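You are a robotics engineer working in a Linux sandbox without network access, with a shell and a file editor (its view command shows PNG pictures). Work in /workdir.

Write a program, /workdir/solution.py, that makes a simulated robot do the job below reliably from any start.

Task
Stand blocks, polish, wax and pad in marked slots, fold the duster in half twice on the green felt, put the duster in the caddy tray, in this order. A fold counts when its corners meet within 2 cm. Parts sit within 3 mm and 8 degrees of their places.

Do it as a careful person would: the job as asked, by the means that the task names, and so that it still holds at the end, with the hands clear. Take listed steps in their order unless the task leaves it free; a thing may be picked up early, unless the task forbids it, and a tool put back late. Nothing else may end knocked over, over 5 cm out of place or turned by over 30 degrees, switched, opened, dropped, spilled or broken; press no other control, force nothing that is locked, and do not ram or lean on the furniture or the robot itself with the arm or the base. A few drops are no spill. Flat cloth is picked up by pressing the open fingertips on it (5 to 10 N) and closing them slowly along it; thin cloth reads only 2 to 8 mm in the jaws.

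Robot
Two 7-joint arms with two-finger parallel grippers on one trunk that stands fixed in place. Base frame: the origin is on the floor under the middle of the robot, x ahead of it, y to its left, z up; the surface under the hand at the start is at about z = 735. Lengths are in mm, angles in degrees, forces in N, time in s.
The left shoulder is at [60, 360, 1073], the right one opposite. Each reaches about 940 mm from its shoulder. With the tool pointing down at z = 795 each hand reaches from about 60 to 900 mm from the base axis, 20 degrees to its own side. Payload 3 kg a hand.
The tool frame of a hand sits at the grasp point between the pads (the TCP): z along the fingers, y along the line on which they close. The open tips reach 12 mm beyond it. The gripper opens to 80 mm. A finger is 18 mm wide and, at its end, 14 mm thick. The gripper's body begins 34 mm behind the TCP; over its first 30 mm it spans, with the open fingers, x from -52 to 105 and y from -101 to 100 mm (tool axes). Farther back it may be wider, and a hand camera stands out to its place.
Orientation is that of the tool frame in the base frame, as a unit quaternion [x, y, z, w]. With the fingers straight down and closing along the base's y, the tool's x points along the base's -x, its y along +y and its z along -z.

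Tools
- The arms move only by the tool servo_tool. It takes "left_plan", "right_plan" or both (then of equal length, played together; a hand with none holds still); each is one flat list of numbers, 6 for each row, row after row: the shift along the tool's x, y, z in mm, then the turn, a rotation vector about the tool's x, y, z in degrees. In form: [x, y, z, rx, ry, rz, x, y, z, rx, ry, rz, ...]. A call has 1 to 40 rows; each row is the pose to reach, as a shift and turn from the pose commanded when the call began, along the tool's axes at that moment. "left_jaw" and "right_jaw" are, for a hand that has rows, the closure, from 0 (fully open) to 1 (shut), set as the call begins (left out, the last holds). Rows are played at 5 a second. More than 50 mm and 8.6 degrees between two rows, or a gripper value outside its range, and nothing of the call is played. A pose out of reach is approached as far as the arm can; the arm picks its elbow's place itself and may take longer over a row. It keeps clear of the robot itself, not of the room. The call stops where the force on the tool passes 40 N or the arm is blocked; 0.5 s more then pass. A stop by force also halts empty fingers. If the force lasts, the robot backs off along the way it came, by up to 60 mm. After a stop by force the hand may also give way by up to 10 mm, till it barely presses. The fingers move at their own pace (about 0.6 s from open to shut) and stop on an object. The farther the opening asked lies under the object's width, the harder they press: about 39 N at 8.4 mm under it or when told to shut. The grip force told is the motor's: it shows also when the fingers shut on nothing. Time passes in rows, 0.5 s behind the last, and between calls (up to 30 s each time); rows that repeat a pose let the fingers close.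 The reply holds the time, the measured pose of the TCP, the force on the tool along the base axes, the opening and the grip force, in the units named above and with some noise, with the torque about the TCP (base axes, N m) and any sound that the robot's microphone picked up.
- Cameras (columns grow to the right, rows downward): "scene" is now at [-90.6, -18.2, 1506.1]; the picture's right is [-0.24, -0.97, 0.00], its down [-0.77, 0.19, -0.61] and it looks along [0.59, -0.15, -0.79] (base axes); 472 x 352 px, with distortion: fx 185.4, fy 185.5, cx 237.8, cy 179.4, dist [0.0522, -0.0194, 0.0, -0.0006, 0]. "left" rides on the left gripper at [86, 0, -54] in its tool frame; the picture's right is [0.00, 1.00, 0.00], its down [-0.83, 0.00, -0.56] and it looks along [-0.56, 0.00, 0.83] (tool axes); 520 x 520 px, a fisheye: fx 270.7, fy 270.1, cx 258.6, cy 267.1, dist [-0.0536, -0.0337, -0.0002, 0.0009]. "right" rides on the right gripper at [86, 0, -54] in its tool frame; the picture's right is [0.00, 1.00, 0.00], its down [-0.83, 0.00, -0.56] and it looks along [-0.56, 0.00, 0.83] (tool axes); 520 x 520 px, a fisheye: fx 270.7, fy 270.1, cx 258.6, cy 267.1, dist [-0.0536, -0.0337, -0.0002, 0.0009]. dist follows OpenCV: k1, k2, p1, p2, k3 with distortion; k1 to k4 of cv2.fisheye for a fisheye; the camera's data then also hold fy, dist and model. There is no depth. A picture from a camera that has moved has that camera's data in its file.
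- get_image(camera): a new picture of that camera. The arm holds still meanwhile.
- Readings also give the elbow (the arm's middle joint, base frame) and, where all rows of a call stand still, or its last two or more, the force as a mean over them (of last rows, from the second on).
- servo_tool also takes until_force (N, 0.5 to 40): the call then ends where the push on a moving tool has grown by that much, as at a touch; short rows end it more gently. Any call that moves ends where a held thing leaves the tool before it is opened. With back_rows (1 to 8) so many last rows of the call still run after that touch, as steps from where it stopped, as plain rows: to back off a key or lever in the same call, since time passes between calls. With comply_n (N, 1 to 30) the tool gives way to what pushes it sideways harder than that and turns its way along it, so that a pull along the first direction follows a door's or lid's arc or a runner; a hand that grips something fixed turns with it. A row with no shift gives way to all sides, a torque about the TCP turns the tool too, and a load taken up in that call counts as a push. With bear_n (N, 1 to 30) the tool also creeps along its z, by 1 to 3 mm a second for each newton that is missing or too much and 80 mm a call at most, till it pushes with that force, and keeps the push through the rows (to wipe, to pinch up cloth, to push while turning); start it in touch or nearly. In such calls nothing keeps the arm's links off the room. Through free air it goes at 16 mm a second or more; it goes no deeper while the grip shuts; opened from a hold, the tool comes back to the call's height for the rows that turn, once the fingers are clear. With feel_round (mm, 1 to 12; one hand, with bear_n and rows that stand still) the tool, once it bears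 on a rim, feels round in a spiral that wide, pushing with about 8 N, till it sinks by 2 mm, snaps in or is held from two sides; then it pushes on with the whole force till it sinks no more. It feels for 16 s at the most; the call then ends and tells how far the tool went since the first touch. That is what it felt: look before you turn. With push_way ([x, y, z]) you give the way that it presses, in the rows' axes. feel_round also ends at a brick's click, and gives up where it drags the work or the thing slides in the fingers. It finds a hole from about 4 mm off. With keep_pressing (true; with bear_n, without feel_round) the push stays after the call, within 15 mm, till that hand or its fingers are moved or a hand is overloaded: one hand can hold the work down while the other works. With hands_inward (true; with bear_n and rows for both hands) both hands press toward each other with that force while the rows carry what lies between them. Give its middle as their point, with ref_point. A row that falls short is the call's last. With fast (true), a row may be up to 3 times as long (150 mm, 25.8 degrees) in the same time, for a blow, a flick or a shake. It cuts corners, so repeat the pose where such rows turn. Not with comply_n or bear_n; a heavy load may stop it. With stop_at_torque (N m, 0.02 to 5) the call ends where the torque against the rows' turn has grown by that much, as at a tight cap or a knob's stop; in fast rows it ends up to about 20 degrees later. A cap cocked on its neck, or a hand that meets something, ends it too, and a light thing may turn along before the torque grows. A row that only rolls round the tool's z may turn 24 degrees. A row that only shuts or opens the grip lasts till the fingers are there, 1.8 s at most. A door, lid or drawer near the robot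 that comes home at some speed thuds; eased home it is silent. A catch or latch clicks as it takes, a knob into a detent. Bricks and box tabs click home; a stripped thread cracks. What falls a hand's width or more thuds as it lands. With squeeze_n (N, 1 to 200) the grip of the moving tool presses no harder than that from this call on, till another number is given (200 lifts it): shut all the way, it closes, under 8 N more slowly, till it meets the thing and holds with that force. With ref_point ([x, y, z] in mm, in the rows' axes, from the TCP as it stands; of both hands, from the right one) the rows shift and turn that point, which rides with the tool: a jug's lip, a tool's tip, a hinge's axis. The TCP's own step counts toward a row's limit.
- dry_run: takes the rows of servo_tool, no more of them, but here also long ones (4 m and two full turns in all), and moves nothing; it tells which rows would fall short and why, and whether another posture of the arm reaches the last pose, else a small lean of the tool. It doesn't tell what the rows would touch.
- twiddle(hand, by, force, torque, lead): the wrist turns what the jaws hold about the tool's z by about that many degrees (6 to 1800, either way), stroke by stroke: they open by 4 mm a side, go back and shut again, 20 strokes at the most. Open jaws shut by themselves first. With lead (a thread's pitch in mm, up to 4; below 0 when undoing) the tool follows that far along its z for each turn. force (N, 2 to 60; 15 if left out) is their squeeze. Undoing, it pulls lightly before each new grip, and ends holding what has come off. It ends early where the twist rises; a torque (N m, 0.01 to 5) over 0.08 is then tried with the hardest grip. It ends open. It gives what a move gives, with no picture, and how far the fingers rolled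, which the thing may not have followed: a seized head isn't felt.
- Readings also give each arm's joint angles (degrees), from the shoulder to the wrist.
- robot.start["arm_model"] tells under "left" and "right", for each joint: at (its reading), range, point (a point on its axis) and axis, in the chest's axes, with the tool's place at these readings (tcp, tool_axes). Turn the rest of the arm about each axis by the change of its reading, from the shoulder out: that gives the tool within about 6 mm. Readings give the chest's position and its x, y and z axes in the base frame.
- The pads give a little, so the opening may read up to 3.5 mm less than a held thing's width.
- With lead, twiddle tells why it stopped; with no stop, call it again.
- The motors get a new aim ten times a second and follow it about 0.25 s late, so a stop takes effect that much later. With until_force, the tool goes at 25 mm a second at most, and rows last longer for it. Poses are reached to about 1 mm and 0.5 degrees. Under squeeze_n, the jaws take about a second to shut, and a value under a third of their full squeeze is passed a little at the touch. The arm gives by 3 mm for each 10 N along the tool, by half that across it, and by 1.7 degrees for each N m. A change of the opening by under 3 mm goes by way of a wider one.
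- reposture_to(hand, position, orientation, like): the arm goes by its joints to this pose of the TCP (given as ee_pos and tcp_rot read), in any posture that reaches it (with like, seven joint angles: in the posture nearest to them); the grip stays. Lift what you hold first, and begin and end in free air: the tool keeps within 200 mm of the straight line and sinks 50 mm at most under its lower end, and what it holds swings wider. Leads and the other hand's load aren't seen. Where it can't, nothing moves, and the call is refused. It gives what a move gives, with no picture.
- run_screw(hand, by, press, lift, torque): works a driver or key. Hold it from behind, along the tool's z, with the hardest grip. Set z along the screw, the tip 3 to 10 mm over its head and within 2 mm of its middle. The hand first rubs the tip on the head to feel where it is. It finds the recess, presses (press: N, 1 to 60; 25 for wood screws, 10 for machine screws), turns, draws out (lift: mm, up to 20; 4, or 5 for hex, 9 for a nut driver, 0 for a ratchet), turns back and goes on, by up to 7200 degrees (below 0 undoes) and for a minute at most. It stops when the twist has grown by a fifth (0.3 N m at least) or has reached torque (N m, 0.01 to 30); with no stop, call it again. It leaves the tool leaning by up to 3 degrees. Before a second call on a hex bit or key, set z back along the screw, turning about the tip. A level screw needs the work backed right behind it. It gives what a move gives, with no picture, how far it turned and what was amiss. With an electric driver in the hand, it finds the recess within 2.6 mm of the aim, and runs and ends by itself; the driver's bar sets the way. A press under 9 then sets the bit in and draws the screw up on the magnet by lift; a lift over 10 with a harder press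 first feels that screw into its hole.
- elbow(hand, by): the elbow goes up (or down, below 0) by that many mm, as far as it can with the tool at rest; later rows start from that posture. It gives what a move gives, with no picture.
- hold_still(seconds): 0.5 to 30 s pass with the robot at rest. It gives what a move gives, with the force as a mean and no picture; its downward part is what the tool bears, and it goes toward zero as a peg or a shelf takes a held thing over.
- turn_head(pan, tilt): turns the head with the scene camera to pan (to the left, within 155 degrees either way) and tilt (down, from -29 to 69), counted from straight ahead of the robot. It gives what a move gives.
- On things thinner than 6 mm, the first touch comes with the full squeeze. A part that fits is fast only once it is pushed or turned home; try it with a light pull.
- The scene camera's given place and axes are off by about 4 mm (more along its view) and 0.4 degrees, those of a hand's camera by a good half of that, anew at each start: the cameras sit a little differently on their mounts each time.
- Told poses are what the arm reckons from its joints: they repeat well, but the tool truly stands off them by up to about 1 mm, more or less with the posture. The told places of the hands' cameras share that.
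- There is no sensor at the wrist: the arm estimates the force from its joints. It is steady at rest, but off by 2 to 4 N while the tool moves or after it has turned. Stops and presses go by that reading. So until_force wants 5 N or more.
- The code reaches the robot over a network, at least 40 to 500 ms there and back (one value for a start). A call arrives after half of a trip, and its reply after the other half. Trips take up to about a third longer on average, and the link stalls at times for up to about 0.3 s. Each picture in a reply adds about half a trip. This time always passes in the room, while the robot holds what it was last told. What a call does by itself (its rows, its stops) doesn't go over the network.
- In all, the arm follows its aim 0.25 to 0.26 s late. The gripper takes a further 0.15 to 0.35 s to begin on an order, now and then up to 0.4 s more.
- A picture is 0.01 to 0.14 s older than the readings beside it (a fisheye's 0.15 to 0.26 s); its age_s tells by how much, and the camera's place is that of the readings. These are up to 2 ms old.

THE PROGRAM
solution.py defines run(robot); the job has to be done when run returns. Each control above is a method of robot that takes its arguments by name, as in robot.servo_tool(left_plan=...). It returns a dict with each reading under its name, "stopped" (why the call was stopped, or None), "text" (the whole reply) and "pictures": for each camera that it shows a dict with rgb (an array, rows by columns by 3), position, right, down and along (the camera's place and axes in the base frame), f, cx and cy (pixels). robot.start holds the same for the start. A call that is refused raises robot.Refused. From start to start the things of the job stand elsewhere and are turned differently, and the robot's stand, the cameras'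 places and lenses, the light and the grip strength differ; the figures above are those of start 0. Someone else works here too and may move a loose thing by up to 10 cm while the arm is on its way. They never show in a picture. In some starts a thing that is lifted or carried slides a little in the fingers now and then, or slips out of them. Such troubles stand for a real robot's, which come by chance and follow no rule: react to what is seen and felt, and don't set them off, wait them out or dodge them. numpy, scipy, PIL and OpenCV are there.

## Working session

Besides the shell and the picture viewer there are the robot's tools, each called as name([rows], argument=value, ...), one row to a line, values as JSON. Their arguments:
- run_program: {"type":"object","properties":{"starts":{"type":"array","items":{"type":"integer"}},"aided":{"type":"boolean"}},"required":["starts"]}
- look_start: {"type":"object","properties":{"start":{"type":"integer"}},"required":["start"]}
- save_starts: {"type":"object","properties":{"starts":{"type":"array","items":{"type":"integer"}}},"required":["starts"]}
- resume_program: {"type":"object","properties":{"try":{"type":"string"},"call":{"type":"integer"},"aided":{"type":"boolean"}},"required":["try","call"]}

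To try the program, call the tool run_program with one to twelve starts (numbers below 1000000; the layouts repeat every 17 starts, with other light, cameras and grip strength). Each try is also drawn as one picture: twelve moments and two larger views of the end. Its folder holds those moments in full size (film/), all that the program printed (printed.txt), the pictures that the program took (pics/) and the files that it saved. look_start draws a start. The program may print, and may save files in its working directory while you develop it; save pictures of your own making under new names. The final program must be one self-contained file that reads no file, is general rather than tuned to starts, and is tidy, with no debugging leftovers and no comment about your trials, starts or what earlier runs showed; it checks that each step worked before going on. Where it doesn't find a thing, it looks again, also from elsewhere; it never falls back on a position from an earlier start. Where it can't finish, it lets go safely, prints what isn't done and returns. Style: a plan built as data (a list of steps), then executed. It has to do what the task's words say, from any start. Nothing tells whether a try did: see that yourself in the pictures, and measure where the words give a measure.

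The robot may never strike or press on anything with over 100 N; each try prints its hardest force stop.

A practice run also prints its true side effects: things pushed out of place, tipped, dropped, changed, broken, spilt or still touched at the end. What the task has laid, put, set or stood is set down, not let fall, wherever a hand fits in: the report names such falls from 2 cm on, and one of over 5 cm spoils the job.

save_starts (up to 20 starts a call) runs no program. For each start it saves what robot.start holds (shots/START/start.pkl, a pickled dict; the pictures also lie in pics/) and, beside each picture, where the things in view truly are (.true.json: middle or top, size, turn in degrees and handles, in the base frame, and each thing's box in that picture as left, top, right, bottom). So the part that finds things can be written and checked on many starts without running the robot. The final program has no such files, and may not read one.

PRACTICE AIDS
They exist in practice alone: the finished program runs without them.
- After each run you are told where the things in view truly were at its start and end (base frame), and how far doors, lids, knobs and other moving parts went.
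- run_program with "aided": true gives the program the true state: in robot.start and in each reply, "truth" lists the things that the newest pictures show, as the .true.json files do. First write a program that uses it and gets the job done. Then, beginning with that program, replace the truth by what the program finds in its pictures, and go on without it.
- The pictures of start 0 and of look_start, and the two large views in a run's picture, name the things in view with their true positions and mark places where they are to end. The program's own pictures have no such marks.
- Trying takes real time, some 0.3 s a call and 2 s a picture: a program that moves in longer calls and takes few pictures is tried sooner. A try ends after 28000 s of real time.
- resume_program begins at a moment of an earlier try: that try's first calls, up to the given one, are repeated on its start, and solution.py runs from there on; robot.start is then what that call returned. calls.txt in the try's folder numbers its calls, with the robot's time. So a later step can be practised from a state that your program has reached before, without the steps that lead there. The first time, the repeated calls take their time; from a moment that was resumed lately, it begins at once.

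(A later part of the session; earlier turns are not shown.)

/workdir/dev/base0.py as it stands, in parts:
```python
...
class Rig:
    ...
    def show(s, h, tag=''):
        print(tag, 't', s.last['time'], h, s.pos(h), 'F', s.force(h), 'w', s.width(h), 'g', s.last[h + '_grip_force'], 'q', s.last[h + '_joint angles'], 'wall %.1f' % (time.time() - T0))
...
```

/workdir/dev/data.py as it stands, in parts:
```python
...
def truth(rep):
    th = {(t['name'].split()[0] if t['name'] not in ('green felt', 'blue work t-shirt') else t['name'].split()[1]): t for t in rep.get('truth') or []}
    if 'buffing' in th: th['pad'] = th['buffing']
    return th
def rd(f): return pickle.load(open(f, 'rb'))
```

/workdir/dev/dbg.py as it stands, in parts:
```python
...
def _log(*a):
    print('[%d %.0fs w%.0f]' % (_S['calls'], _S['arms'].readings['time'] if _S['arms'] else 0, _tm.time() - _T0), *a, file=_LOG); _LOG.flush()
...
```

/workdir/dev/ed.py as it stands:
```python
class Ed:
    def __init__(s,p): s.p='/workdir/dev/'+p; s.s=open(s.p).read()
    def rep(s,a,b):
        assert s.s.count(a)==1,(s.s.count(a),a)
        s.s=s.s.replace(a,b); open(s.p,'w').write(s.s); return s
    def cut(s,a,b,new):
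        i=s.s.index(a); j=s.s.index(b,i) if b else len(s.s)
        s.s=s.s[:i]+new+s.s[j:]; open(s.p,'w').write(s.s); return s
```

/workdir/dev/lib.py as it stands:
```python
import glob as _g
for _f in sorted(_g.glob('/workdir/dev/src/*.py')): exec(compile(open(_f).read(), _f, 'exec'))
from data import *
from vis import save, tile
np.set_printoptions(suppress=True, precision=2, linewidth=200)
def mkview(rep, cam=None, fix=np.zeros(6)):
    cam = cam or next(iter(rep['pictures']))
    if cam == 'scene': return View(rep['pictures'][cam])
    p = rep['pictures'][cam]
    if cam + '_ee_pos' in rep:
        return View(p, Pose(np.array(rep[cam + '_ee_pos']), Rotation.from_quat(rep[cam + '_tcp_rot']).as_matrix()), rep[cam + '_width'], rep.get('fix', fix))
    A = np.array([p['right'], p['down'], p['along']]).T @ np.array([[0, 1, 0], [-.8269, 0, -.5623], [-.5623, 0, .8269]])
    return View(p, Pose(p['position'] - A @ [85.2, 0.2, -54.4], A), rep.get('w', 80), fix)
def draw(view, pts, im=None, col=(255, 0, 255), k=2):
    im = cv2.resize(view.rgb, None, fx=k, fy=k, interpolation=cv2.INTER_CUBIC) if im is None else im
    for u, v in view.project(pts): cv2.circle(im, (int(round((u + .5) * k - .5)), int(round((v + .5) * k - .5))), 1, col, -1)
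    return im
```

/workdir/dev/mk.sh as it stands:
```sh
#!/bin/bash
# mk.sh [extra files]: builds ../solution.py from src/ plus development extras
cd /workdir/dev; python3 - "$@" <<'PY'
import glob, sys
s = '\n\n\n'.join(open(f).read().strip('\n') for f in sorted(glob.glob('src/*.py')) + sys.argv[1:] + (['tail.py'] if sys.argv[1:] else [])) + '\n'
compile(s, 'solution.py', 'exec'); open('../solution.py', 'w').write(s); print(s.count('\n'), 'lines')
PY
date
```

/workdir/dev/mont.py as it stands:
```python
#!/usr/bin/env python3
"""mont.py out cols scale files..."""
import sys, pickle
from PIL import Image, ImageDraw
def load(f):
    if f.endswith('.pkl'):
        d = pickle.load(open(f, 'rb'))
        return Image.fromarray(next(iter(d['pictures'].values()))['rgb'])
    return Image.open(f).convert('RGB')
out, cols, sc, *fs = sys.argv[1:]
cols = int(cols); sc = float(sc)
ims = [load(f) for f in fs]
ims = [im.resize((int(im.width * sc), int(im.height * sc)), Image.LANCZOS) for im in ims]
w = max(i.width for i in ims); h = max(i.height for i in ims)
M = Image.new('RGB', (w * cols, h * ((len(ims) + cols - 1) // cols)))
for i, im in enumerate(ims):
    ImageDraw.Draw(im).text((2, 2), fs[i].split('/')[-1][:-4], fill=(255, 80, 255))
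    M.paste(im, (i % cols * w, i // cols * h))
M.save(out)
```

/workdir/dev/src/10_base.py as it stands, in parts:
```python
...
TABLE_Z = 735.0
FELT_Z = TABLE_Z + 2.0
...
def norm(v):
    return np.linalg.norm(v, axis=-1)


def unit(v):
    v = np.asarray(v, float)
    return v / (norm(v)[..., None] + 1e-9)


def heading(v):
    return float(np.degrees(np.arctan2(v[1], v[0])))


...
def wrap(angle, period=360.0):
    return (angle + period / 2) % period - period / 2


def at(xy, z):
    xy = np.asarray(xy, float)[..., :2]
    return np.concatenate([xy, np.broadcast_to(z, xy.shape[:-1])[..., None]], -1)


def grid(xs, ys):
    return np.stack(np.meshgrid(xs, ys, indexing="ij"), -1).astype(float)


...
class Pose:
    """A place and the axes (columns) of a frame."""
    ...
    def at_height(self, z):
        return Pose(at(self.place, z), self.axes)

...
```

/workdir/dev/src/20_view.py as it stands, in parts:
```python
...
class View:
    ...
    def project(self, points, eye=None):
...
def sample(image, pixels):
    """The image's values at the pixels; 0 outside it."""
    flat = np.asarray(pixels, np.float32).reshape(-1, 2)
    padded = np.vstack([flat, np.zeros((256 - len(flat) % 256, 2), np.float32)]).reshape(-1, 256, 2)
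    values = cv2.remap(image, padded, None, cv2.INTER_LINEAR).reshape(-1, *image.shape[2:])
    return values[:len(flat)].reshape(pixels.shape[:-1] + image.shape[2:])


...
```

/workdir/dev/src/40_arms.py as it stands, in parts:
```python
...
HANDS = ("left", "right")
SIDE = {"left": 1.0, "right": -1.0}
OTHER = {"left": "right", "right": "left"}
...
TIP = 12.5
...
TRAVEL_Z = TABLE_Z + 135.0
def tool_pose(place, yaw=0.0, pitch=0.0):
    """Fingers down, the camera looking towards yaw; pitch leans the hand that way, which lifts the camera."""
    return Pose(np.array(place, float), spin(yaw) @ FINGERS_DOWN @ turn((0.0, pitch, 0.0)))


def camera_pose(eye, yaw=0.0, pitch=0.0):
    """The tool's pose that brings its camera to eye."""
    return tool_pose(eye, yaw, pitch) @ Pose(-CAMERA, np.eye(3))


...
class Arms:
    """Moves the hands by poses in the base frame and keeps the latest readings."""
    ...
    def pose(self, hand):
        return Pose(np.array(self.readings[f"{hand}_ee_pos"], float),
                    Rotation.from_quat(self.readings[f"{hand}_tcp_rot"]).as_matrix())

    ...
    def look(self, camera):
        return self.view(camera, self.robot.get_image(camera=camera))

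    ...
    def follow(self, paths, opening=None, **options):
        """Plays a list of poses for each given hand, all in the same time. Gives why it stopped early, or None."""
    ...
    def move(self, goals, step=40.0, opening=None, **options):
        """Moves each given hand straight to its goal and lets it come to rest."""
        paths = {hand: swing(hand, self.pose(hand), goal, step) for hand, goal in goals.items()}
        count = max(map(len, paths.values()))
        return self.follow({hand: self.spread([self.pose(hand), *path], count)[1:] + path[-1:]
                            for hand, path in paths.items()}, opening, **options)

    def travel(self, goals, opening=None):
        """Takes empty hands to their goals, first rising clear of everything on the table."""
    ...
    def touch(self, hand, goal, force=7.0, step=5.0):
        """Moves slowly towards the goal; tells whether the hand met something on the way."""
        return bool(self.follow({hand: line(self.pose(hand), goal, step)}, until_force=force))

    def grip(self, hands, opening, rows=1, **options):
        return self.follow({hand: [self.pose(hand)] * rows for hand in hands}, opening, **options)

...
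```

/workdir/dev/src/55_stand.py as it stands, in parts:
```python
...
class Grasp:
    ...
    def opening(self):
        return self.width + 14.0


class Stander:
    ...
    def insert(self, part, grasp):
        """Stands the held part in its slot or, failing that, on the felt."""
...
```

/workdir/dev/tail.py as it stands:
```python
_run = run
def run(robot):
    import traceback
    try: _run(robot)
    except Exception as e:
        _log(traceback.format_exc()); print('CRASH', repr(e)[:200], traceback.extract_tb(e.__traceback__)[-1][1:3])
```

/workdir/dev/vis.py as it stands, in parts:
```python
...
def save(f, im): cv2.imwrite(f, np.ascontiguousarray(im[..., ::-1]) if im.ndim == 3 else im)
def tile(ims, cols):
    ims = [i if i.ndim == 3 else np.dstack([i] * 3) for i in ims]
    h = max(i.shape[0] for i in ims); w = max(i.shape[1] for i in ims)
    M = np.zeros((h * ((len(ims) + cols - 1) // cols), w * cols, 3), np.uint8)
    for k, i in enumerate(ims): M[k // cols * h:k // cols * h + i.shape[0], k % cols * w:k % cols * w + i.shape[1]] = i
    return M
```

resume_program(try="010_start1", call=209, aided=true)

```text
start 1: the program ran to its end; ended at 449 s after 14 calls; force stops 0; side effects: none; picture: runs/013_start1/film.png
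truly, at the start (base frame, mm): purple sanding block middle [453.0, 259.0, 765.0], turned 79.0 degrees; red sanding block middle [464.0, 142.0, 765.0], turned 8.0 degrees; orange sanding block middle [413.0, -77.0, 767.0], turned -95.0 degrees; green sanding block middle [396.0, 45.0, 767.0], turned -146.0 degrees; blue sanding block middle [422.0, -21.0, 767.0], turned 113.0 degrees; polish bottle middle [375.0, 228.0, 782.0], turned 15.0 degrees; wax tin middle [539.0, 147.0, 762.0], turned 169.0 degrees; buffing pad middle [395.0, 139.0, 773.0], turned -69.0 degrees; duster middle [753.0, 128.0, 753.0], its own corners [[717.0, 229.0, 738.0], [801.0, 218.0, 747.0], [753.0, 29.0, 736.0], [654.0, 111.0, 736.0]], 25% lying open; green felt top [514.0, -106.0, 737.0], turned 90.0 degrees; caddy tray top [626.0, -436.0, 741.0], turned -90.0 degrees; finishing caddy middle [542.0, -436.0, 752.0], turned -90.0 degrees
truly, at the end (base frame, mm): purple sanding block middle [392.0, -342.0, 773.0], turned 90.0 degrees; red sanding block middle [392.0, -389.0, 773.0], turned -90.0 degrees; orange sanding block middle [392.0, -436.0, 773.0], turned -90.0 degrees; green sanding block middle [392.0, -483.0, 773.0], turned -90.0 degrees; blue sanding block middle [392.0, -530.0, 773.0], turned 90.0 degrees; polish bottle middle [471.0, -358.0, 790.0], turned 12.0 degrees; wax tin middle [471.0, -436.0, 770.0], turned 169.0 degrees; buffing pad middle [472.0, -514.0, 781.0], turned -77.0 degrees; duster middle [753.0, 128.0, 753.0], its own corners [[717.0, 229.0, 738.0], [801.0, 218.0, 747.0], [753.0, 29.0, 736.0], [654.0, 111.0, 736.0]], 25% lying open; green felt top [514.0, -106.0, 737.0], turned 90.0 degrees; caddy tray top [626.0, -436.0, 741.0], turned -90.0 degrees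; finishing caddy middle [542.0, -436.0, 752.0], turned -90.0 degrees; blue work t-shirt middle [479.0, -848.0, 785.0], its own corners (two of the hem, then the upper outer ends) [[436.0, -947.0, 741.0], [455.0, -915.0, 740.0], [519.0, -945.0, 769.0], [505.0, -945.0, 743.0]], the middle of its top edge [501.0, -790.0, 818.0], 12% lying open; washing basket middle [485.0, -845.0, 777.0], turned -180.0 degrees
truly, parts that move: door lever turns from 0 (shut) to 40 (open) degrees: -0 at the start, -0 to -0 on the way, -0 at the end
```

```bash
cd /workdir/runs/013_start1; cat log.txt; python3 ../../dev/mont.py /tmp/m.png 2 1.3 p*.pkl
```

```text
[1 417s w1] {'name': 'duster', 'centre': [753.0, 128.0, 753.0], 'corners': [[654.0, 111.0, 736.0], [796.0, 9.0, 748.0], [801.0, 218.0, 747.0], [717.0, 229.0, 738.0]], 'top_z': 800.0, 'own_corners': [[717.0, 229.0, 738.0], [801.0, 218.0, 747.0], [753.0, 29.0, 736.0], [654.0, 111.0, 736.0]], 'lies_open': 0.25}
[2 422s w5]    stop:  ['left hand out of reach, approached as far as the arm can: row 13 (row 13: the arm is stretched; short by 10.0 mm and 0.0 degrees)'] (array([741.9, 134.2, 852.6]), 80.0)
[3 423s w7]    stop:  ['left hand out of reach, approached as far as the arm can: row 2 (row 2: the arm is stretched; short by 29.0 mm and 0.0 degrees)'] (array([739.9, 135.2, 899.7]), 80.0)
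[4 428s w11] unwind (left) -> None [-2.7, -22.4, 2.6, 149.2, 1.3, 53.4, -1.2]
[5 432s w15]    stop:  ['left hand out of reach, approached as far as the arm can: row 10 (row 10: the arm is stretched; short by 9.0 mm and 1.0 degrees)'] (array([743.4, 134.7, 853.3]), 80.0)
[6 433s w16]    stop:  ['left hand out of reach, approached as far as the arm can: row 2 (row 2: the arm is stretched; short by 19.0 mm and 0.0 degrees)'] (array([739.8, 134.9, 910.6]), 80.0)
[7 437s w20] unwind (left) -> None [-2.4, -22.5, 2.3, 149.3, 1.1, 53.2, -0.9]
[8 437s w21] False
[10 442s w26] True
[13 447s w32] True
```

View /tmp/m.png

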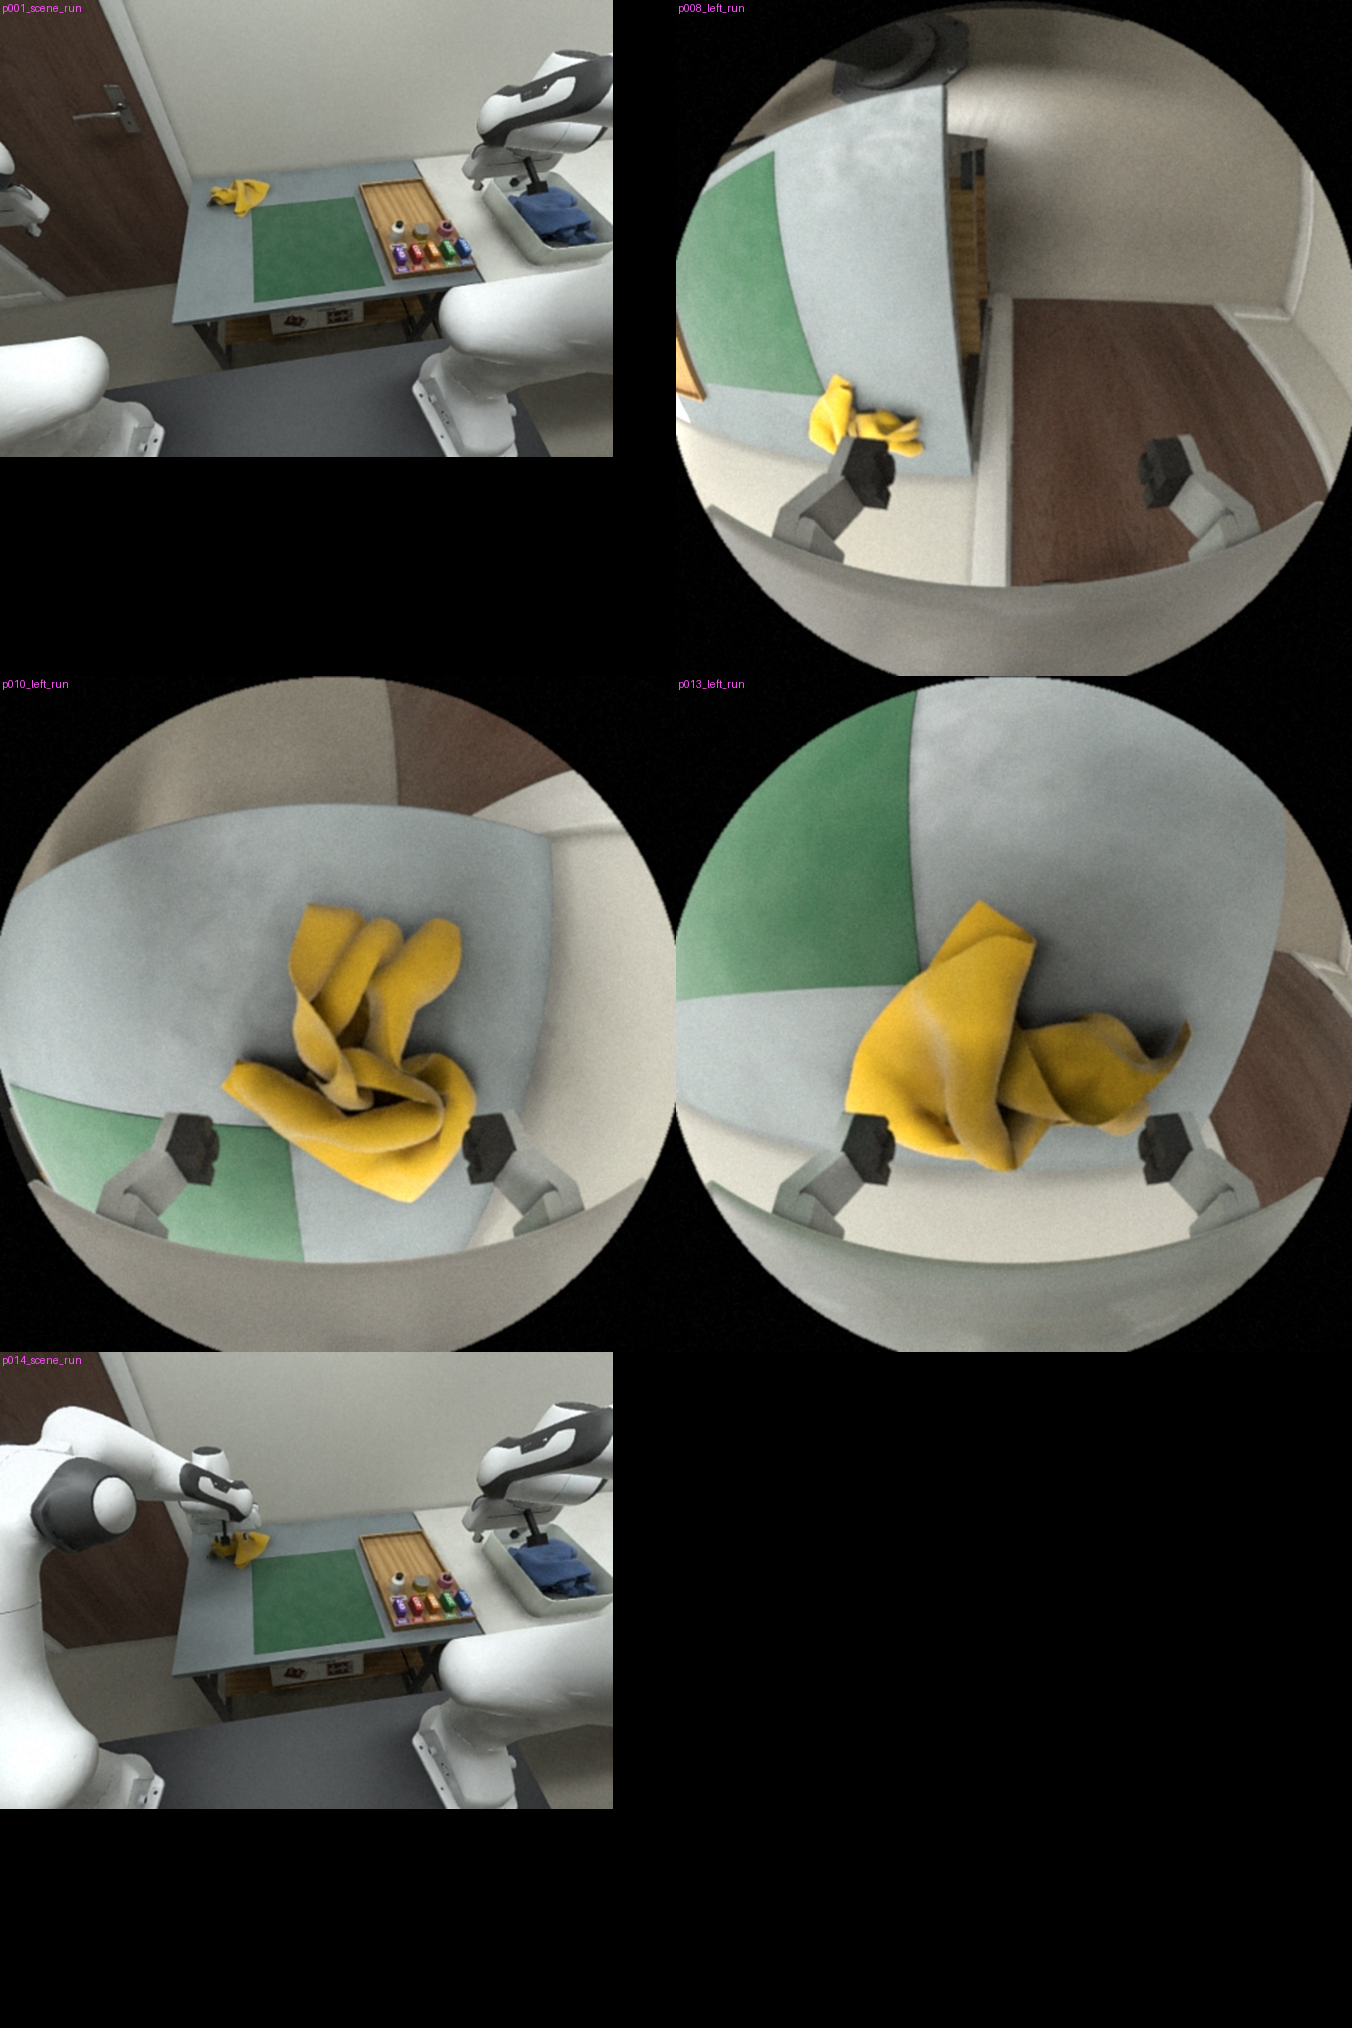

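```bash
cd /workdir/dev; head -3 ../runs/013_start1/calls.txt | cut -c1-200; tail -2 ../runs/013_start1/calls.txt | cut -c1-200; nproc; free -g | head -2; python3 -c "import mujoco" ; cat > x_c.py <<'E'
# cloth experiment helpers
def D(): return _S['truth']['duster']
def OC(): return np.array(D()['own_corners'],float)
def dl(tag): d=D(); _log(tag,'open',d['lies_open'],'top',d['top_z'],str(OC().astype(int).tolist()))
def F(arms,h): return np.array(arms.readings[h+'_contact_force'])
def top_look(arms,felt,tag='',hand='right'):
    arms.travel({hand:camera_pose(at(felt,TABLE_Z+340),0,11), OTHER[hand]:tool_pose((420,470*SIDE[OTHER[hand]]-80,TABLE_Z+250))},80)
    v=arms.look(hand); dl(tag); return v
def pinch(arms,goals,opening=40,bear=6,squeeze=200,force=6):
    arms.travel({h:g.at_height(TRAVEL_Z) for h,g in goals.items()},opening)
    arms.move({h:g.at_height(TABLE_Z+TIP+22) for h,g in goals.items()},25)
    for h,g in goals.items():
        t=arms.touch(h,g.at_height(TABLE_Z+TIP-4),force,3)
        _log('touch',h,t,arms.pose(h).place,F(arms,h))
        s=arms.follow({h:[arms.pose(h)]*3},bear_n=bear); _log('bear',s,arms.pose(h).place,F(arms,h))
        s=arms.follow({h:[arms.pose(h)]*8},0,bear_n=bear,squeeze_n=squeeze); _log('shut',s,arms.pose(h).place,F(arms,h),arms.opening(h),arms.readings[h+'_grip_force'])
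E
cat > x_e.py <<'E'
def run(robot):
    arms = Arms(robot); felt=np.array([514,-106.])
    arms.look('scene'); c=OC()[3]; m=np.array(D()['centre'])
    u=unit((m-c)[:2]); p=c[:2]+u*15
    pinch(arms,{'left':tool_pose(at(p,0),heading(u)-90)},40,6,20)
    _log(arms.readings['text'])
    P=arms.pose('left')
    arms.move({'left':P.at_height(900)},20)
    arms.move({'left':Pose(at(felt+(0,-130),1130),P.axes)},25); arms.look('scene'); dl('hang'); _log(arms.opening('left'),F(arms,'left'))
    arms.move({'left':Pose(at(felt+(0,-100),1080),P.axes)},20)
    arms.move({'left':Pose(at(felt+(0,200),765),P.axes)},20)
    arms.grip(['left'],50,2); arms.move({'left':arms.pose('left').at_height(870)},20)
    top_look(arms,felt,'laid')
E
cat > top.py <<'E'
#!/usr/bin/env python3
"""top.py out cols px half files...: rectified top views round the duster (up = +x, left = +y), true corners marked"""
import sys; sys.path.insert(0,'/workdir/dev')
from lib import *
out,cols,px,half,*fs=sys.argv[1:]; px=int(px); half=float(half); ims=[]
for f in fs:
    r=rd(f); v=mkview(r); t=truth(r).get('duster')
    c=np.array(t['centre'][:2]) if t else v.eye.place[:2]
    g=np.linspace(half,-half,px); im=sample(v.rgb,v.project(at(c+grid(g,g),FELT_Z+3))).copy()
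    for i,k in enumerate(t['own_corners'] if t else []):
        k=np.array(k); k=v.eye.place+(k-v.eye.place)*(FELT_Z+3-v.eye.place[2])/(k[2]-v.eye.place[2])
        q=((half-(k[:2]-c))/(2*half)*(px-1))[::-1].round().astype(int); cv2.circle(im,tuple(map(int,q)),2,(255,0,0),-1); cv2.putText(im,str(i),(int(q[0])+4,int(q[1])),0,.4,(255,0,0))
    cv2.putText(im,f.split('/')[-2][:3]+' '+f.split('/')[-1][1:4] if '/' in f else f[1:4],(2,10),0,.4,(255,255,255)); ims.append(im)
save(out,tile(ims,int(cols)))
E
./mk.sh dbg.py x_c.py x_e.py
```

```text
1 5.0 s servo_tool
2 7.7 s servo_tool
3 8.1 s get_image
222 447.8 s get_image
223 448.4 s get_image
2
               total        used        free      shared  buff/cache   available
Mem:               3           0           3           0           0           3
1525 lines
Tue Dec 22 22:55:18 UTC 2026
```

resume_program(try="010_start1", call=209, aided=true)

```text
start 1: the program ran to its end; ended at 456 s after 15 calls; force stops 0; side effects: none; picture: runs/014_start1/film.png
truly, at the start (base frame, mm): purple sanding block middle [453.0, 259.0, 765.0], turned 79.0 degrees; red sanding block middle [464.0, 142.0, 765.0], turned 8.0 degrees; orange sanding block middle [413.0, -77.0, 767.0], turned -95.0 degrees; green sanding block middle [396.0, 45.0, 767.0], turned -146.0 degrees; blue sanding block middle [422.0, -21.0, 767.0], turned 113.0 degrees; polish bottle middle [375.0, 228.0, 782.0], turned 15.0 degrees; wax tin middle [539.0, 147.0, 762.0], turned 169.0 degrees; buffing pad middle [395.0, 139.0, 773.0], turned -69.0 degrees; duster middle [753.0, 128.0, 753.0], its own corners [[717.0, 229.0, 738.0], [801.0, 218.0, 747.0], [753.0, 29.0, 736.0], [654.0, 111.0, 736.0]], 25% lying open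; green felt top [514.0, -106.0, 737.0], turned 90.0 degrees; caddy tray top [626.0, -436.0, 741.0], turned -90.0 degrees; finishing caddy middle [542.0, -436.0, 752.0], turned -90.0 degrees
truly, at the end (base frame, mm): purple sanding block middle [392.0, -342.0, 773.0], turned 90.0 degrees; red sanding block middle [392.0, -389.0, 773.0], turned -90.0 degrees; orange sanding block middle [392.0, -436.0, 773.0], turned -90.0 degrees; green sanding block middle [392.0, -483.0, 773.0], turned -90.0 degrees; blue sanding block middle [392.0, -530.0, 773.0], turned 90.0 degrees; polish bottle middle [471.0, -358.0, 790.0], turned 12.0 degrees; wax tin middle [471.0, -436.0, 770.0], turned 169.0 degrees; buffing pad middle [472.0, -514.0, 781.0], turned -77.0 degrees; duster middle [526.0, -51.0, 748.0], its own corners [[471.0, -59.0, 738.0], [589.0, -209.0, 738.0], [448.0, -99.0, 738.0], [480.0, 142.0, 739.0]], 42% lying open; green felt top [514.0, -106.0, 737.0], turned 90.0 degrees; caddy tray top [626.0, -436.0, 741.0], turned -90.0 degrees; finishing caddy middle [542.0, -436.0, 752.0], turned -90.0 degrees
truly, parts that move: door lever turns from 0 (shut) to 40 (open) degrees: -0 at the start, -0 to -0 on the way, -0 at the end
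```

```bash
cd /workdir/runs/014_start1; cut -c1-200 log.txt | grep -v "^right\|^chest\|^head"; python3 ../../dev/top.py /tmp/a.png 1 352 220 p*top_look.pkl; python3 ../../dev/mont.py /tmp/m.png 2 1 p0*_scene_run.pkl /tmp/a.png; ls
```

```text
[4 426s w14]    stop: stopped in row 7 (left hand): touch [] (array([669.8, 113.7, 758.4]), 40.0)
[4 426s w14] touch left True [669.8 113.7 758.4] [-0.5  0.7  2. ]
[5 428s w18] bear None [668.9 114.3 754.5] [-0.7  0.4 -0.9]
[6 432s w30] shut None [669.6 113.2 751. ] [-0.6  0.1  5.6] 1.8 18.2
[6 432s w30] time: 431.9
left_ee_pos: [669.6, 113.2, 751.0]
left_tcp_rot: [0.645, 0.764, 0.0, 0.002]
left_contact_force: [-0.6, 0.1, 5.6]
left_mean force: [-0.46, -0.3, 4.63]
left_wrist_torque: [0.06, -0.08, 0.13]
left_width: 1.8
left_grip_force: 18.2
left_joint angles: [15.9, 46.9, 6.4, 99.5, -8.3, 33.9, -53.2]
left_elbow: [332.9, 273.1, 1228.9]
left joints allow a turn about the tool's z of: [180.0, -200.0]
[9 439s w51] hang open 0.14 top 1125.0 [[493, -169, 830], [575, -243, 765], [472, -230, 926], [476, -234, 1108]]
[9 439s w51] 1.8 [-1.  -1.6  0.1]
[15 455s w83] laid open 0.42 top 773.0 [[471, -59, 738], [589, -209, 738], [448, -99, 738], [480, 142, 739]]
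calls.txt
film
film.png
log.txt
p001_scene_run.pkl
p009_scene_run.pkl
p015_right_top_look.pkl
pics
printed.txt
solution.py
```

View /tmp/m.png

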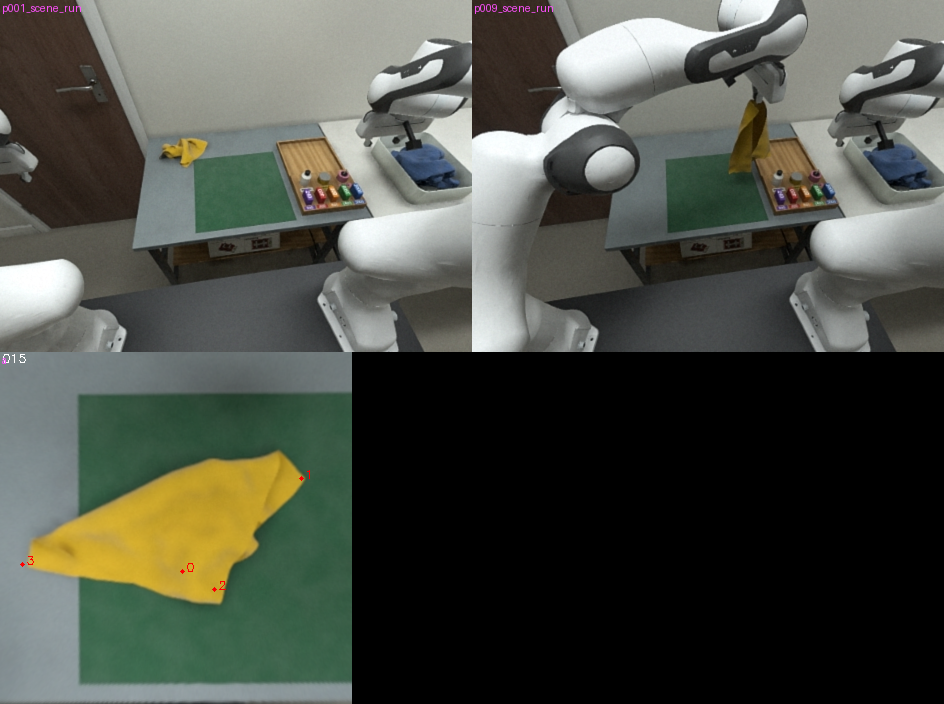

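```bash
cd /workdir/dev; cat >> x_c.py <<'E'
def pair(x,y,z,d,yaw=90,pitch=0):
    return {h:tool_pose((x,y+SIDE[h]*d/2,z),-yaw*SIDE[h],pitch) for h in HANDS}
def gap(arms): return norm(arms.pose('left').place-arms.pose('right').place)
def st(arms,tag): _log(tag,'gap %.0f'%gap(arms),*[(arms.opening(h),F(arms,h)) for h in HANDS])
E
cat > x_e.py <<'E'
def run(robot):
    arms = Arms(robot); felt=np.array([514,-106.])
    arms.look('scene'); c=OC(); m=np.array(D()['centre'])
    g={}
    for h,i in (('left',3),('right',1)):
        u=unit((m-c[i])[:2]); g[h]=tool_pose(at(c[i][:2]+u*20,0),-90*SIDE[h])
    pinch(arms,g,40,6,200)
    arms.move(pair(620,-80,1000,300),25); st(arms,'up'); arms.look('scene'); dl('hang')
    s=arms.move(pair(620,-80,1000,440),4,until_force=6); st(arms,'taut'); arms.look('scene'); dl('taut')
    d=gap(arms)-15
    arms.move(pair(620,-80,1000,d),4); st(arms,'eased'); arms.look('left'); arms.look('right'); dl('eased')
    arms.move(pair(620,-80,940,d),20)
    arms.move(pair(400,-80,760,d),15)
    arms.grip(HANDS,50,2); arms.move(pair(400,-80,870,d),20)
    top_look(arms,felt,'laid')
E
./mk.sh dbg.py x_c.py x_e.py; python3 -c "import mujoco; print(mujoco.__version__)"
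```

```text
1531 lines
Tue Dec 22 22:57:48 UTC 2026
3.10.0
```

resume_program(try="014_start1", call=224, aided=true)

```text
start 1: the program ran to its end; ended at 517 s after 23 calls; force stops 0; side effects: none; picture: runs/015_start1/film.png
truly, at the start (base frame, mm): purple sanding block middle [453.0, 259.0, 765.0], turned 79.0 degrees; red sanding block middle [464.0, 142.0, 765.0], turned 8.0 degrees; orange sanding block middle [413.0, -77.0, 767.0], turned -95.0 degrees; green sanding block middle [396.0, 45.0, 767.0], turned -146.0 degrees; blue sanding block middle [422.0, -21.0, 767.0], turned 113.0 degrees; polish bottle middle [375.0, 228.0, 782.0], turned 15.0 degrees; wax tin middle [539.0, 147.0, 762.0], turned 169.0 degrees; buffing pad middle [395.0, 139.0, 773.0], turned -69.0 degrees; duster middle [753.0, 128.0, 753.0], its own corners [[717.0, 229.0, 738.0], [801.0, 218.0, 747.0], [753.0, 29.0, 736.0], [654.0, 111.0, 736.0]], 25% lying open; green felt top [514.0, -106.0, 737.0], turned 90.0 degrees; caddy tray top [626.0, -436.0, 741.0], turned -90.0 degrees; finishing caddy middle [542.0, -436.0, 752.0], turned -90.0 degrees
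truly, at the end (base frame, mm): purple sanding block middle [392.0, -342.0, 773.0], turned 90.0 degrees; red sanding block middle [392.0, -389.0, 773.0], turned -90.0 degrees; orange sanding block middle [392.0, -436.0, 773.0], turned -90.0 degrees; green sanding block middle [392.0, -483.0, 773.0], turned -90.0 degrees; blue sanding block middle [392.0, -530.0, 773.0], turned 90.0 degrees; polish bottle middle [471.0, -358.0, 790.0], turned 12.0 degrees; wax tin middle [471.0, -436.0, 770.0], turned 169.0 degrees; buffing pad middle [472.0, -514.0, 781.0], turned -77.0 degrees; duster middle [538.0, 76.0, 748.0], its own corners [[542.0, 35.0, 738.0], [612.0, -50.0, 738.0], [583.0, 35.0, 738.0], [374.0, 130.0, 738.0]], 25% lying open; green felt top [514.0, -106.0, 737.0], turned 90.0 degrees; caddy tray top [626.0, -436.0, 741.0], turned -90.0 degrees; finishing caddy middle [542.0, -436.0, 752.0], turned -90.0 degrees
truly, parts that move: door lever turns from 0 (shut) to 40 (open) degrees: -0 at the start, -0 to -0 on the way, -0 at the end
```

```bash
cd /workdir/runs/015_start1; cut -c1-200 log.txt; python3 ../../dev/top.py /tmp/a.png 1 520 240 p*top_look.pkl; python3 ../../dev/mont.py /tmp/m.png 3 0.7 $(ls p0*_run.pkl | tail -4) /tmp/a.png
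```

```text
[4 465s w84]    stop: stopped in row 9 (left hand): touch [] (array([485.4, 122.1, 748.8]), 39.6)
[4 465s w84] touch left True [485.4 122.1 748.8] [-1.5 -0.9  3. ]
[5 467s w88] bear None [485.5 122.5 748.6] [-1.5 -1.5  5.7]
[6 470s w96] shut None [485.1 122.3 748.8] [-0.2 -1.2  4.6] 1.6 36.9
[7 472s w103]    stop: stopped in row 9 (right hand): touch [] (array([ 581.5, -190.2,  750.8]), 39.6)
[7 472s w103] touch right True [ 581.5 -190.2  750.8] [-1.3 -1.   1.7]
[8 474s w106] bear None [ 581.6 -190.1  750.6] [-3.2 -1.1  4.4]
[9 481s w126] shut None [ 582.  -190.1  750.6] [-4.2 -2.2  5.6] 1.2 1.0
[10 483s w131]    stop: stopped in row 3 (right hand): the held thing left the tool ['stopped in row 3 (right hand): the held thing left the tool; the commanded pose is now the measured one'] (array([
[10 483s w131] up gap 325 (1.6, array([-1.9,  0.9,  0.4])) (1.0, array([-2.4, -1.5,  1.1]))
[11 483s w132] hang open 0.39 top 773.0 [[467, -53, 739], [589, -210, 738], [443, -93, 738], [487, 123, 750]]
[13 498s w169] taut gap 441 (1.6, array([ 1.2, -1.3, -1. ])) (1.0, array([ 0.3, -0.9, -2.1]))
[14 498s w170] taut open 0.19 top 997.0 [[510, 60, 781], [603, -56, 738], [513, 74, 811], [609, 146, 977]]
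[15 501s w174] eased gap 426 (1.6, array([ 0.6, -1.6, -1.5])) (1.0, array([-1.4,  0.2,  0.7]))
[17 501s w178] eased open 0.18 top 999.0 [[584, 32, 766], [604, -53, 738], [576, 30, 795], [609, 138, 979]]
[23 516s w211] laid open 0.25 top 782.0 [[542, 35, 738], [612, -50, 738], [583, 35, 738], [374, 130, 738]]
```

View /tmp/m.png

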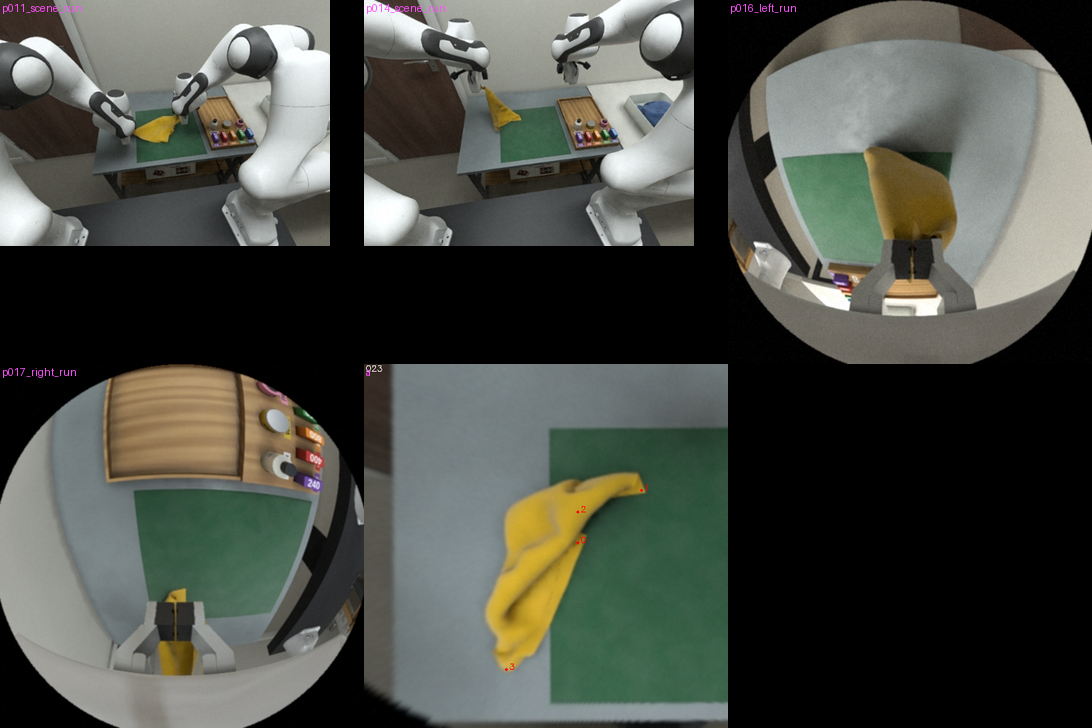

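```bash
cd /workdir/dev; grep -n "squeeze" src/*.py ../runs/010_start1/solution.py | cut -c1-170; python3 - <<'E'
from ed import Ed
Ed('x_c.py').rep("arms.readings[h+'_grip_force'])\n","""arms.readings[h+'_grip_force'],extra(arms))
        if arms.readings[h+'_grip_force']<5:
            s=arms.grip([h],0,2); _log('again',s,arms.opening(h),arms.readings[h+'_grip_force'],extra(arms))
def extra(arms): return [l for l in arms.readings['text'].split('\\n') if not l.startswith(('left_','right_','time','chest','head','left joints','right joints'))]
""")
Ed('x_e.py').rep("    arms.move(pair(620,-80,1000,300),25);","    if arms.move(pair(620,-80,1000,300),25): return\n   ")
E
./mk.sh dbg.py x_c.py x_e.py
```

```text
src/25_parts.py:14:    squeeze = 200.0
src/25_parts.py:194:    squeeze = 15.0
src/55_stand.py:118:            arms.grip([hand], 0.0, squeeze_n=part.squeeze)
../runs/010_start1/solution.py:364:    squeeze = 200.0
../runs/010_start1/solution.py:526:    squeeze = 15.0
../runs/010_start1/solution.py:1118:            arms.grip([hand], 0.0, squeeze_n=part.squeeze)
1535 lines
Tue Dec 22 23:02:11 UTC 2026
```

resume_program(try="014_start1", call=224, aided=true)

```text
start 1: the program ran to its end; ended at 511 s after 23 calls; force stops 0; side effects: none; picture: runs/016_start1/film.png
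truly, at the start (base frame, mm): purple sanding block middle [453.0, 259.0, 765.0], turned 79.0 degrees; red sanding block middle [464.0, 142.0, 765.0], turned 8.0 degrees; orange sanding block middle [413.0, -77.0, 767.0], turned -95.0 degrees; green sanding block middle [396.0, 45.0, 767.0], turned -146.0 degrees; blue sanding block middle [422.0, -21.0, 767.0], turned 113.0 degrees; polish bottle middle [375.0, 228.0, 782.0], turned 15.0 degrees; wax tin middle [539.0, 147.0, 762.0], turned 169.0 degrees; buffing pad middle [395.0, 139.0, 773.0], turned -69.0 degrees; duster middle [753.0, 128.0, 753.0], its own corners [[717.0, 229.0, 738.0], [801.0, 218.0, 747.0], [753.0, 29.0, 736.0], [654.0, 111.0, 736.0]], 25% lying open; green felt top [514.0, -106.0, 737.0], turned 90.0 degrees; caddy tray top [626.0, -436.0, 741.0], turned -90.0 degrees; finishing caddy middle [542.0, -436.0, 752.0], turned -90.0 degrees
truly, at the end (base frame, mm): purple sanding block middle [392.0, -342.0, 773.0], turned 90.0 degrees; red sanding block middle [392.0, -389.0, 773.0], turned -90.0 degrees; orange sanding block middle [392.0, -436.0, 773.0], turned -90.0 degrees; green sanding block middle [392.0, -483.0, 773.0], turned -90.0 degrees; blue sanding block middle [392.0, -530.0, 773.0], turned 90.0 degrees; polish bottle middle [471.0, -358.0, 790.0], turned 12.0 degrees; wax tin middle [471.0, -436.0, 770.0], turned 169.0 degrees; buffing pad middle [472.0, -514.0, 781.0], turned -77.0 degrees; duster middle [546.0, 95.0, 751.0], its own corners [[490.0, 130.0, 736.0], [667.0, -28.0, 738.0], [503.0, 134.0, 737.0], [399.0, 136.0, 748.0]], 28% lying open; green felt top [514.0, -106.0, 737.0], turned 90.0 degrees; caddy tray top [626.0, -436.0, 741.0], turned -90.0 degrees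; finishing caddy middle [542.0, -436.0, 752.0], turned -90.0 degrees
truly, parts that move: door lever turns from 0 (shut) to 40 (open) degrees: -0 at the start, -0 to -0 on the way, -0 at the end
```

```bash
cd /workdir/runs/016_start1; cut -c1-300 log.txt
```

```text
[4 465s w12]    stop: stopped in row 9 (left hand): touch [] (array([484.4, 122.5, 749.1]), 39.6)
[4 465s w12] touch left True [484.4 122.5 749.1] [-1.4 -0.8  2.2]
[5 467s w15] bear None [484.7 122.5 748.8] [-1.7 -0.5  5.2]
[6 470s w22] shut None [485.  121.7 751.7] [-0.9 -1.5  5.5] 1.6 36.8 []
[7 472s w28]    stop: stopped in row 9 (right hand): touch [] (array([ 581.2, -189.4,  750.6]), 39.6)
[7 472s w28] touch right True [ 581.2 -189.4  750.6] [-0.9 -0.3  1.9]
[8 474s w31] bear None [ 581.4 -189.5  750.4] [-3.6 -0.6  5.5]
[9 481s w46] shut None [ 582.  -190.   750.7] [-3.3 -1.1  6.8] 1.2 1.1 []
[10 482s w49] again None 1.2 1.5 []
[11 486s w58] up gap 301 (1.6, array([-2.7,  0.4, -3.4])) (0.8, array([-1.4, -1.3, -1.9]))
[12 486s w59] hang open 0.23 top 989.0 [[549, 105, 746], [584, -134, 738], [568, 98, 768], [619, 87, 987]]
[13 491s w69] taut gap 440 (1.6, array([-0.5,  0.1,  0.9])) (0.8, array([-0.6,  1. ,  1.7]))
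[14 491s w70] taut open 0.24 top 989.0 [[538, 150, 744], [623, -75, 738], [558, 147, 766], [621, 156, 987]]
[15 493s w73] eased gap 425 (1.6, array([-0.2,  1.3,  1.5])) (0.8, array([ 0.3, -0.2,  0.6]))
[17 493s w77] eased open 0.23 top 989.0 [[538, 149, 746], [623, -75, 738], [558, 147, 767], [620, 149, 987]]
[23 510s w105] laid open 0.28 top 788.0 [[490, 130, 736], [667, -28, 738], [503, 134, 737], [399, 136, 748]]
```

```bash
cd /workdir/dev; cp x_e.py x_e1.py; cat > x_e.py <<'E'
def run(robot):
    arms = Arms(robot); felt=np.array([514,-106.])
    arms.look('scene'); c=OC(); m=np.array(D()['centre'])
    G=lambda t:_log(t,[(arms.opening(h),arms.readings[h+'_grip_force']) for h in HANDS])
    arms.grip(HANDS,0,2); G('air')
    arms.grip(HANDS,40,1); G('air40')
    arms.grip(['right'],0,2,squeeze_n=200); G('air200')
    g={}
    for h,i in (('right',1),('left',3)):
        u=unit((m-c[i])[:2]); g[h]=tool_pose(at(c[i][:2]+u*20,0),-90*SIDE[h])
    pinch(arms,g,40,6,30)
    if arms.move(pair(620,-80,1000,300),25): return
    G('up'); arms.look('scene'); dl('hang')
E
./mk.sh dbg.py x_c.py x_e.py
```

```text
1532 lines
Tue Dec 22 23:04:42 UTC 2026
```

resume_program(try="014_start1", call=224, aided=true)

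```text
start 1: the program ran to its end; ended at 491 s after 14 calls; force stops 0; side effects: none; picture: runs/017_start1/film.png
truly, at the start (base frame, mm): purple sanding block middle [453.0, 259.0, 765.0], turned 79.0 degrees; red sanding block middle [464.0, 142.0, 765.0], turned 8.0 degrees; orange sanding block middle [413.0, -77.0, 767.0], turned -95.0 degrees; green sanding block middle [396.0, 45.0, 767.0], turned -146.0 degrees; blue sanding block middle [422.0, -21.0, 767.0], turned 113.0 degrees; polish bottle middle [375.0, 228.0, 782.0], turned 15.0 degrees; wax tin middle [539.0, 147.0, 762.0], turned 169.0 degrees; buffing pad middle [395.0, 139.0, 773.0], turned -69.0 degrees; duster middle [753.0, 128.0, 753.0], its own corners [[717.0, 229.0, 738.0], [801.0, 218.0, 747.0], [753.0, 29.0, 736.0], [654.0, 111.0, 736.0]], 25% lying open; green felt top [514.0, -106.0, 737.0], turned 90.0 degrees; caddy tray top [626.0, -436.0, 741.0], turned -90.0 degrees; finishing caddy middle [542.0, -436.0, 752.0], turned -90.0 degrees
truly, at the end (base frame, mm): purple sanding block middle [392.0, -342.0, 773.0], turned 90.0 degrees; red sanding block middle [392.0, -389.0, 773.0], turned -90.0 degrees; orange sanding block middle [392.0, -436.0, 773.0], turned -90.0 degrees; green sanding block middle [392.0, -483.0, 773.0], turned -90.0 degrees; blue sanding block middle [392.0, -530.0, 773.0], turned 90.0 degrees; polish bottle middle [471.0, -358.0, 790.0], turned 12.0 degrees; wax tin middle [471.0, -436.0, 770.0], turned 169.0 degrees; buffing pad middle [472.0, -514.0, 781.0], turned -77.0 degrees; duster middle [524.0, -52.0, 747.0], its own corners [[471.0, -59.0, 739.0], [580.0, -213.0, 738.0], [449.0, -99.0, 738.0], [472.0,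 137.0, 736.0]], 41% lying open; green felt top [514.0, -106.0, 737.0], turned 90.0 degrees; caddy tray top [626.0, -436.0, 741.0], turned -90.0 degrees; finishing caddy middle [542.0, -436.0, 752.0], turned -90.0 degrees
```

```bash
cd /workdir/runs/017_start1; cut -c1-300 log.txt | grep -v "touch \[\]"
```

```text
[2 461s w4] air [(0.0, 13.6), (0.0, 26.9)]
[3 463s w5] air40 [(40.0, 0.1), (40.0, 0.0)]
[4 464s w6] air200 [(40.0, 0.2), (0.0, 28.9)]
[7 473s w16] touch right True [ 581.6 -190.7  750.8] [0.8 0.5 2.4]
[8 474s w19] bear None [ 581.7 -190.7  750.5] [ 0.  -0.5  5.8]
[9 478s w28] shut None [ 582.  -190.3  750.6] [ 1.2 -0.6  4.9] 0.0 29.2 []
[10 481s w34] touch left True [484.9 122.5 748.8] [-0.4  0.1  0.2]
[11 483s w38] bear None [485.2 122.6 748.5] [-0.4 -0.9  5.2]
[12 486s w46] shut None [485.9 122.  748.7] [-0.2  1.2  6.1] 0.0 26.6 []
[13 490s w51] up [(0.0, 27.3), (0.0, 28.2)]
[14 490s w51] hang open 0.41 top 772.0 [[471, -59, 739], [580, -213, 738], [449, -99, 738], [472, 137, 736]]
```

```bash
cd /workdir/dev; python3 - <<'E'
from ed import Ed
Ed('x_c.py').cut("def pinch(","def extra",'''def pinch(arms,goals,opening=40,bear=6,squeeze=200,force=6,rows=6):
    arms.travel({h:g.at_height(max(TRAVEL_Z-60,min(arms.pose(h).place[2],TRAVEL_Z))) for h,g in goals.items()},opening)
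    arms.move({h:g.at_height(FELT_Z+TIP+6) for h,g in goals.items()},25)
    s=arms.follow({h:[arms.pose(h)]*4 for h in goals},bear_n=bear); z=[arms.pose(h).place[2] for h in goals]; f=[F(arms,h)[2] for h in goals]
    s2=arms.follow({h:[arms.pose(h)]*rows for h in goals},0,bear_n=bear,squeeze_n=squeeze)
    _log('pinch',s,s2,np.array(z),np.array(f),[(h[0],float(arms.pose(h).place[2]),arms.opening(h),arms.readings[h+'_grip_force']) for h in goals])
    return all(arms.opening(h)>.5 for h in goals)
''').rep("-yaw*SIDE[h],pitch) for","-yaw*SIDE[h],pitch) for")
E
cat > x_e.py <<'E'
def run(robot):
    arms = Arms(robot); felt=np.array([514,-106.])
    arms.look('scene'); c=OC(); m=np.array(D()['centre'])
    g={}
    for h,i in (('left',3),('right',1)):
        u=unit((m-c[i])[:2]); g[h]=tool_pose(at(c[i][:2]+u*42,0),wrap(heading(u)-90,180))
    if not pinch(arms,g,40,7): return
    Y=0
    if arms.move(pair(620,-80,1000,260,Y),25): return
    st(arms,'up'); arms.look('scene'); dl('hang')
    s=arms.move(pair(620,-80,1000,400,Y),3,until_force=6); st(arms,'taut'); arms.look('scene'); dl('taut')
    d=gap(arms)-15
    arms.move(pair(620,-80,1000,d,Y),4); st(arms,'eased'); arms.look('left'); arms.look('right'); dl('eased')
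    arms.move(pair(620,-80,940,d,Y),20)
    arms.move(pair(400,-80,760,d,Y),15)
    arms.grip(HANDS,50,2); arms.move(pair(400,-80,870,d,Y),20)
    top_look(arms,felt,'laid')
E
./mk.sh dbg.py x_c.py x_e.py
cat > show.sh <<'E'
#!/bin/bash
# show.sh RUN [scale] [cols]: log + montage
cd /workdir/runs/$1*; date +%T; cut -c1-220 log.txt | grep -v "touch \[\]" | sed -E 's/ [0-9]+s w[0-9]+\]/]/; s/array//g'
i=0; fs=""; for f in p*.pkl; do i=$((i+1)); case $f in *top_look*|*overview*) python3 /workdir/dev/top.py /tmp/t$i.png 1 520 ${HALF:-240} $f; fs="$fs /tmp/t$i.png";; p001_scene*) ;; *) fs="$fs $f";; esac; done
python3 /workdir/dev/mont.py /tmp/m.png ${3:-4} ${2:-0.6} $fs; tail -1 calls.txt
E
chmod +x show.sh
```

```text
1533 lines
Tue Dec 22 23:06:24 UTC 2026
```

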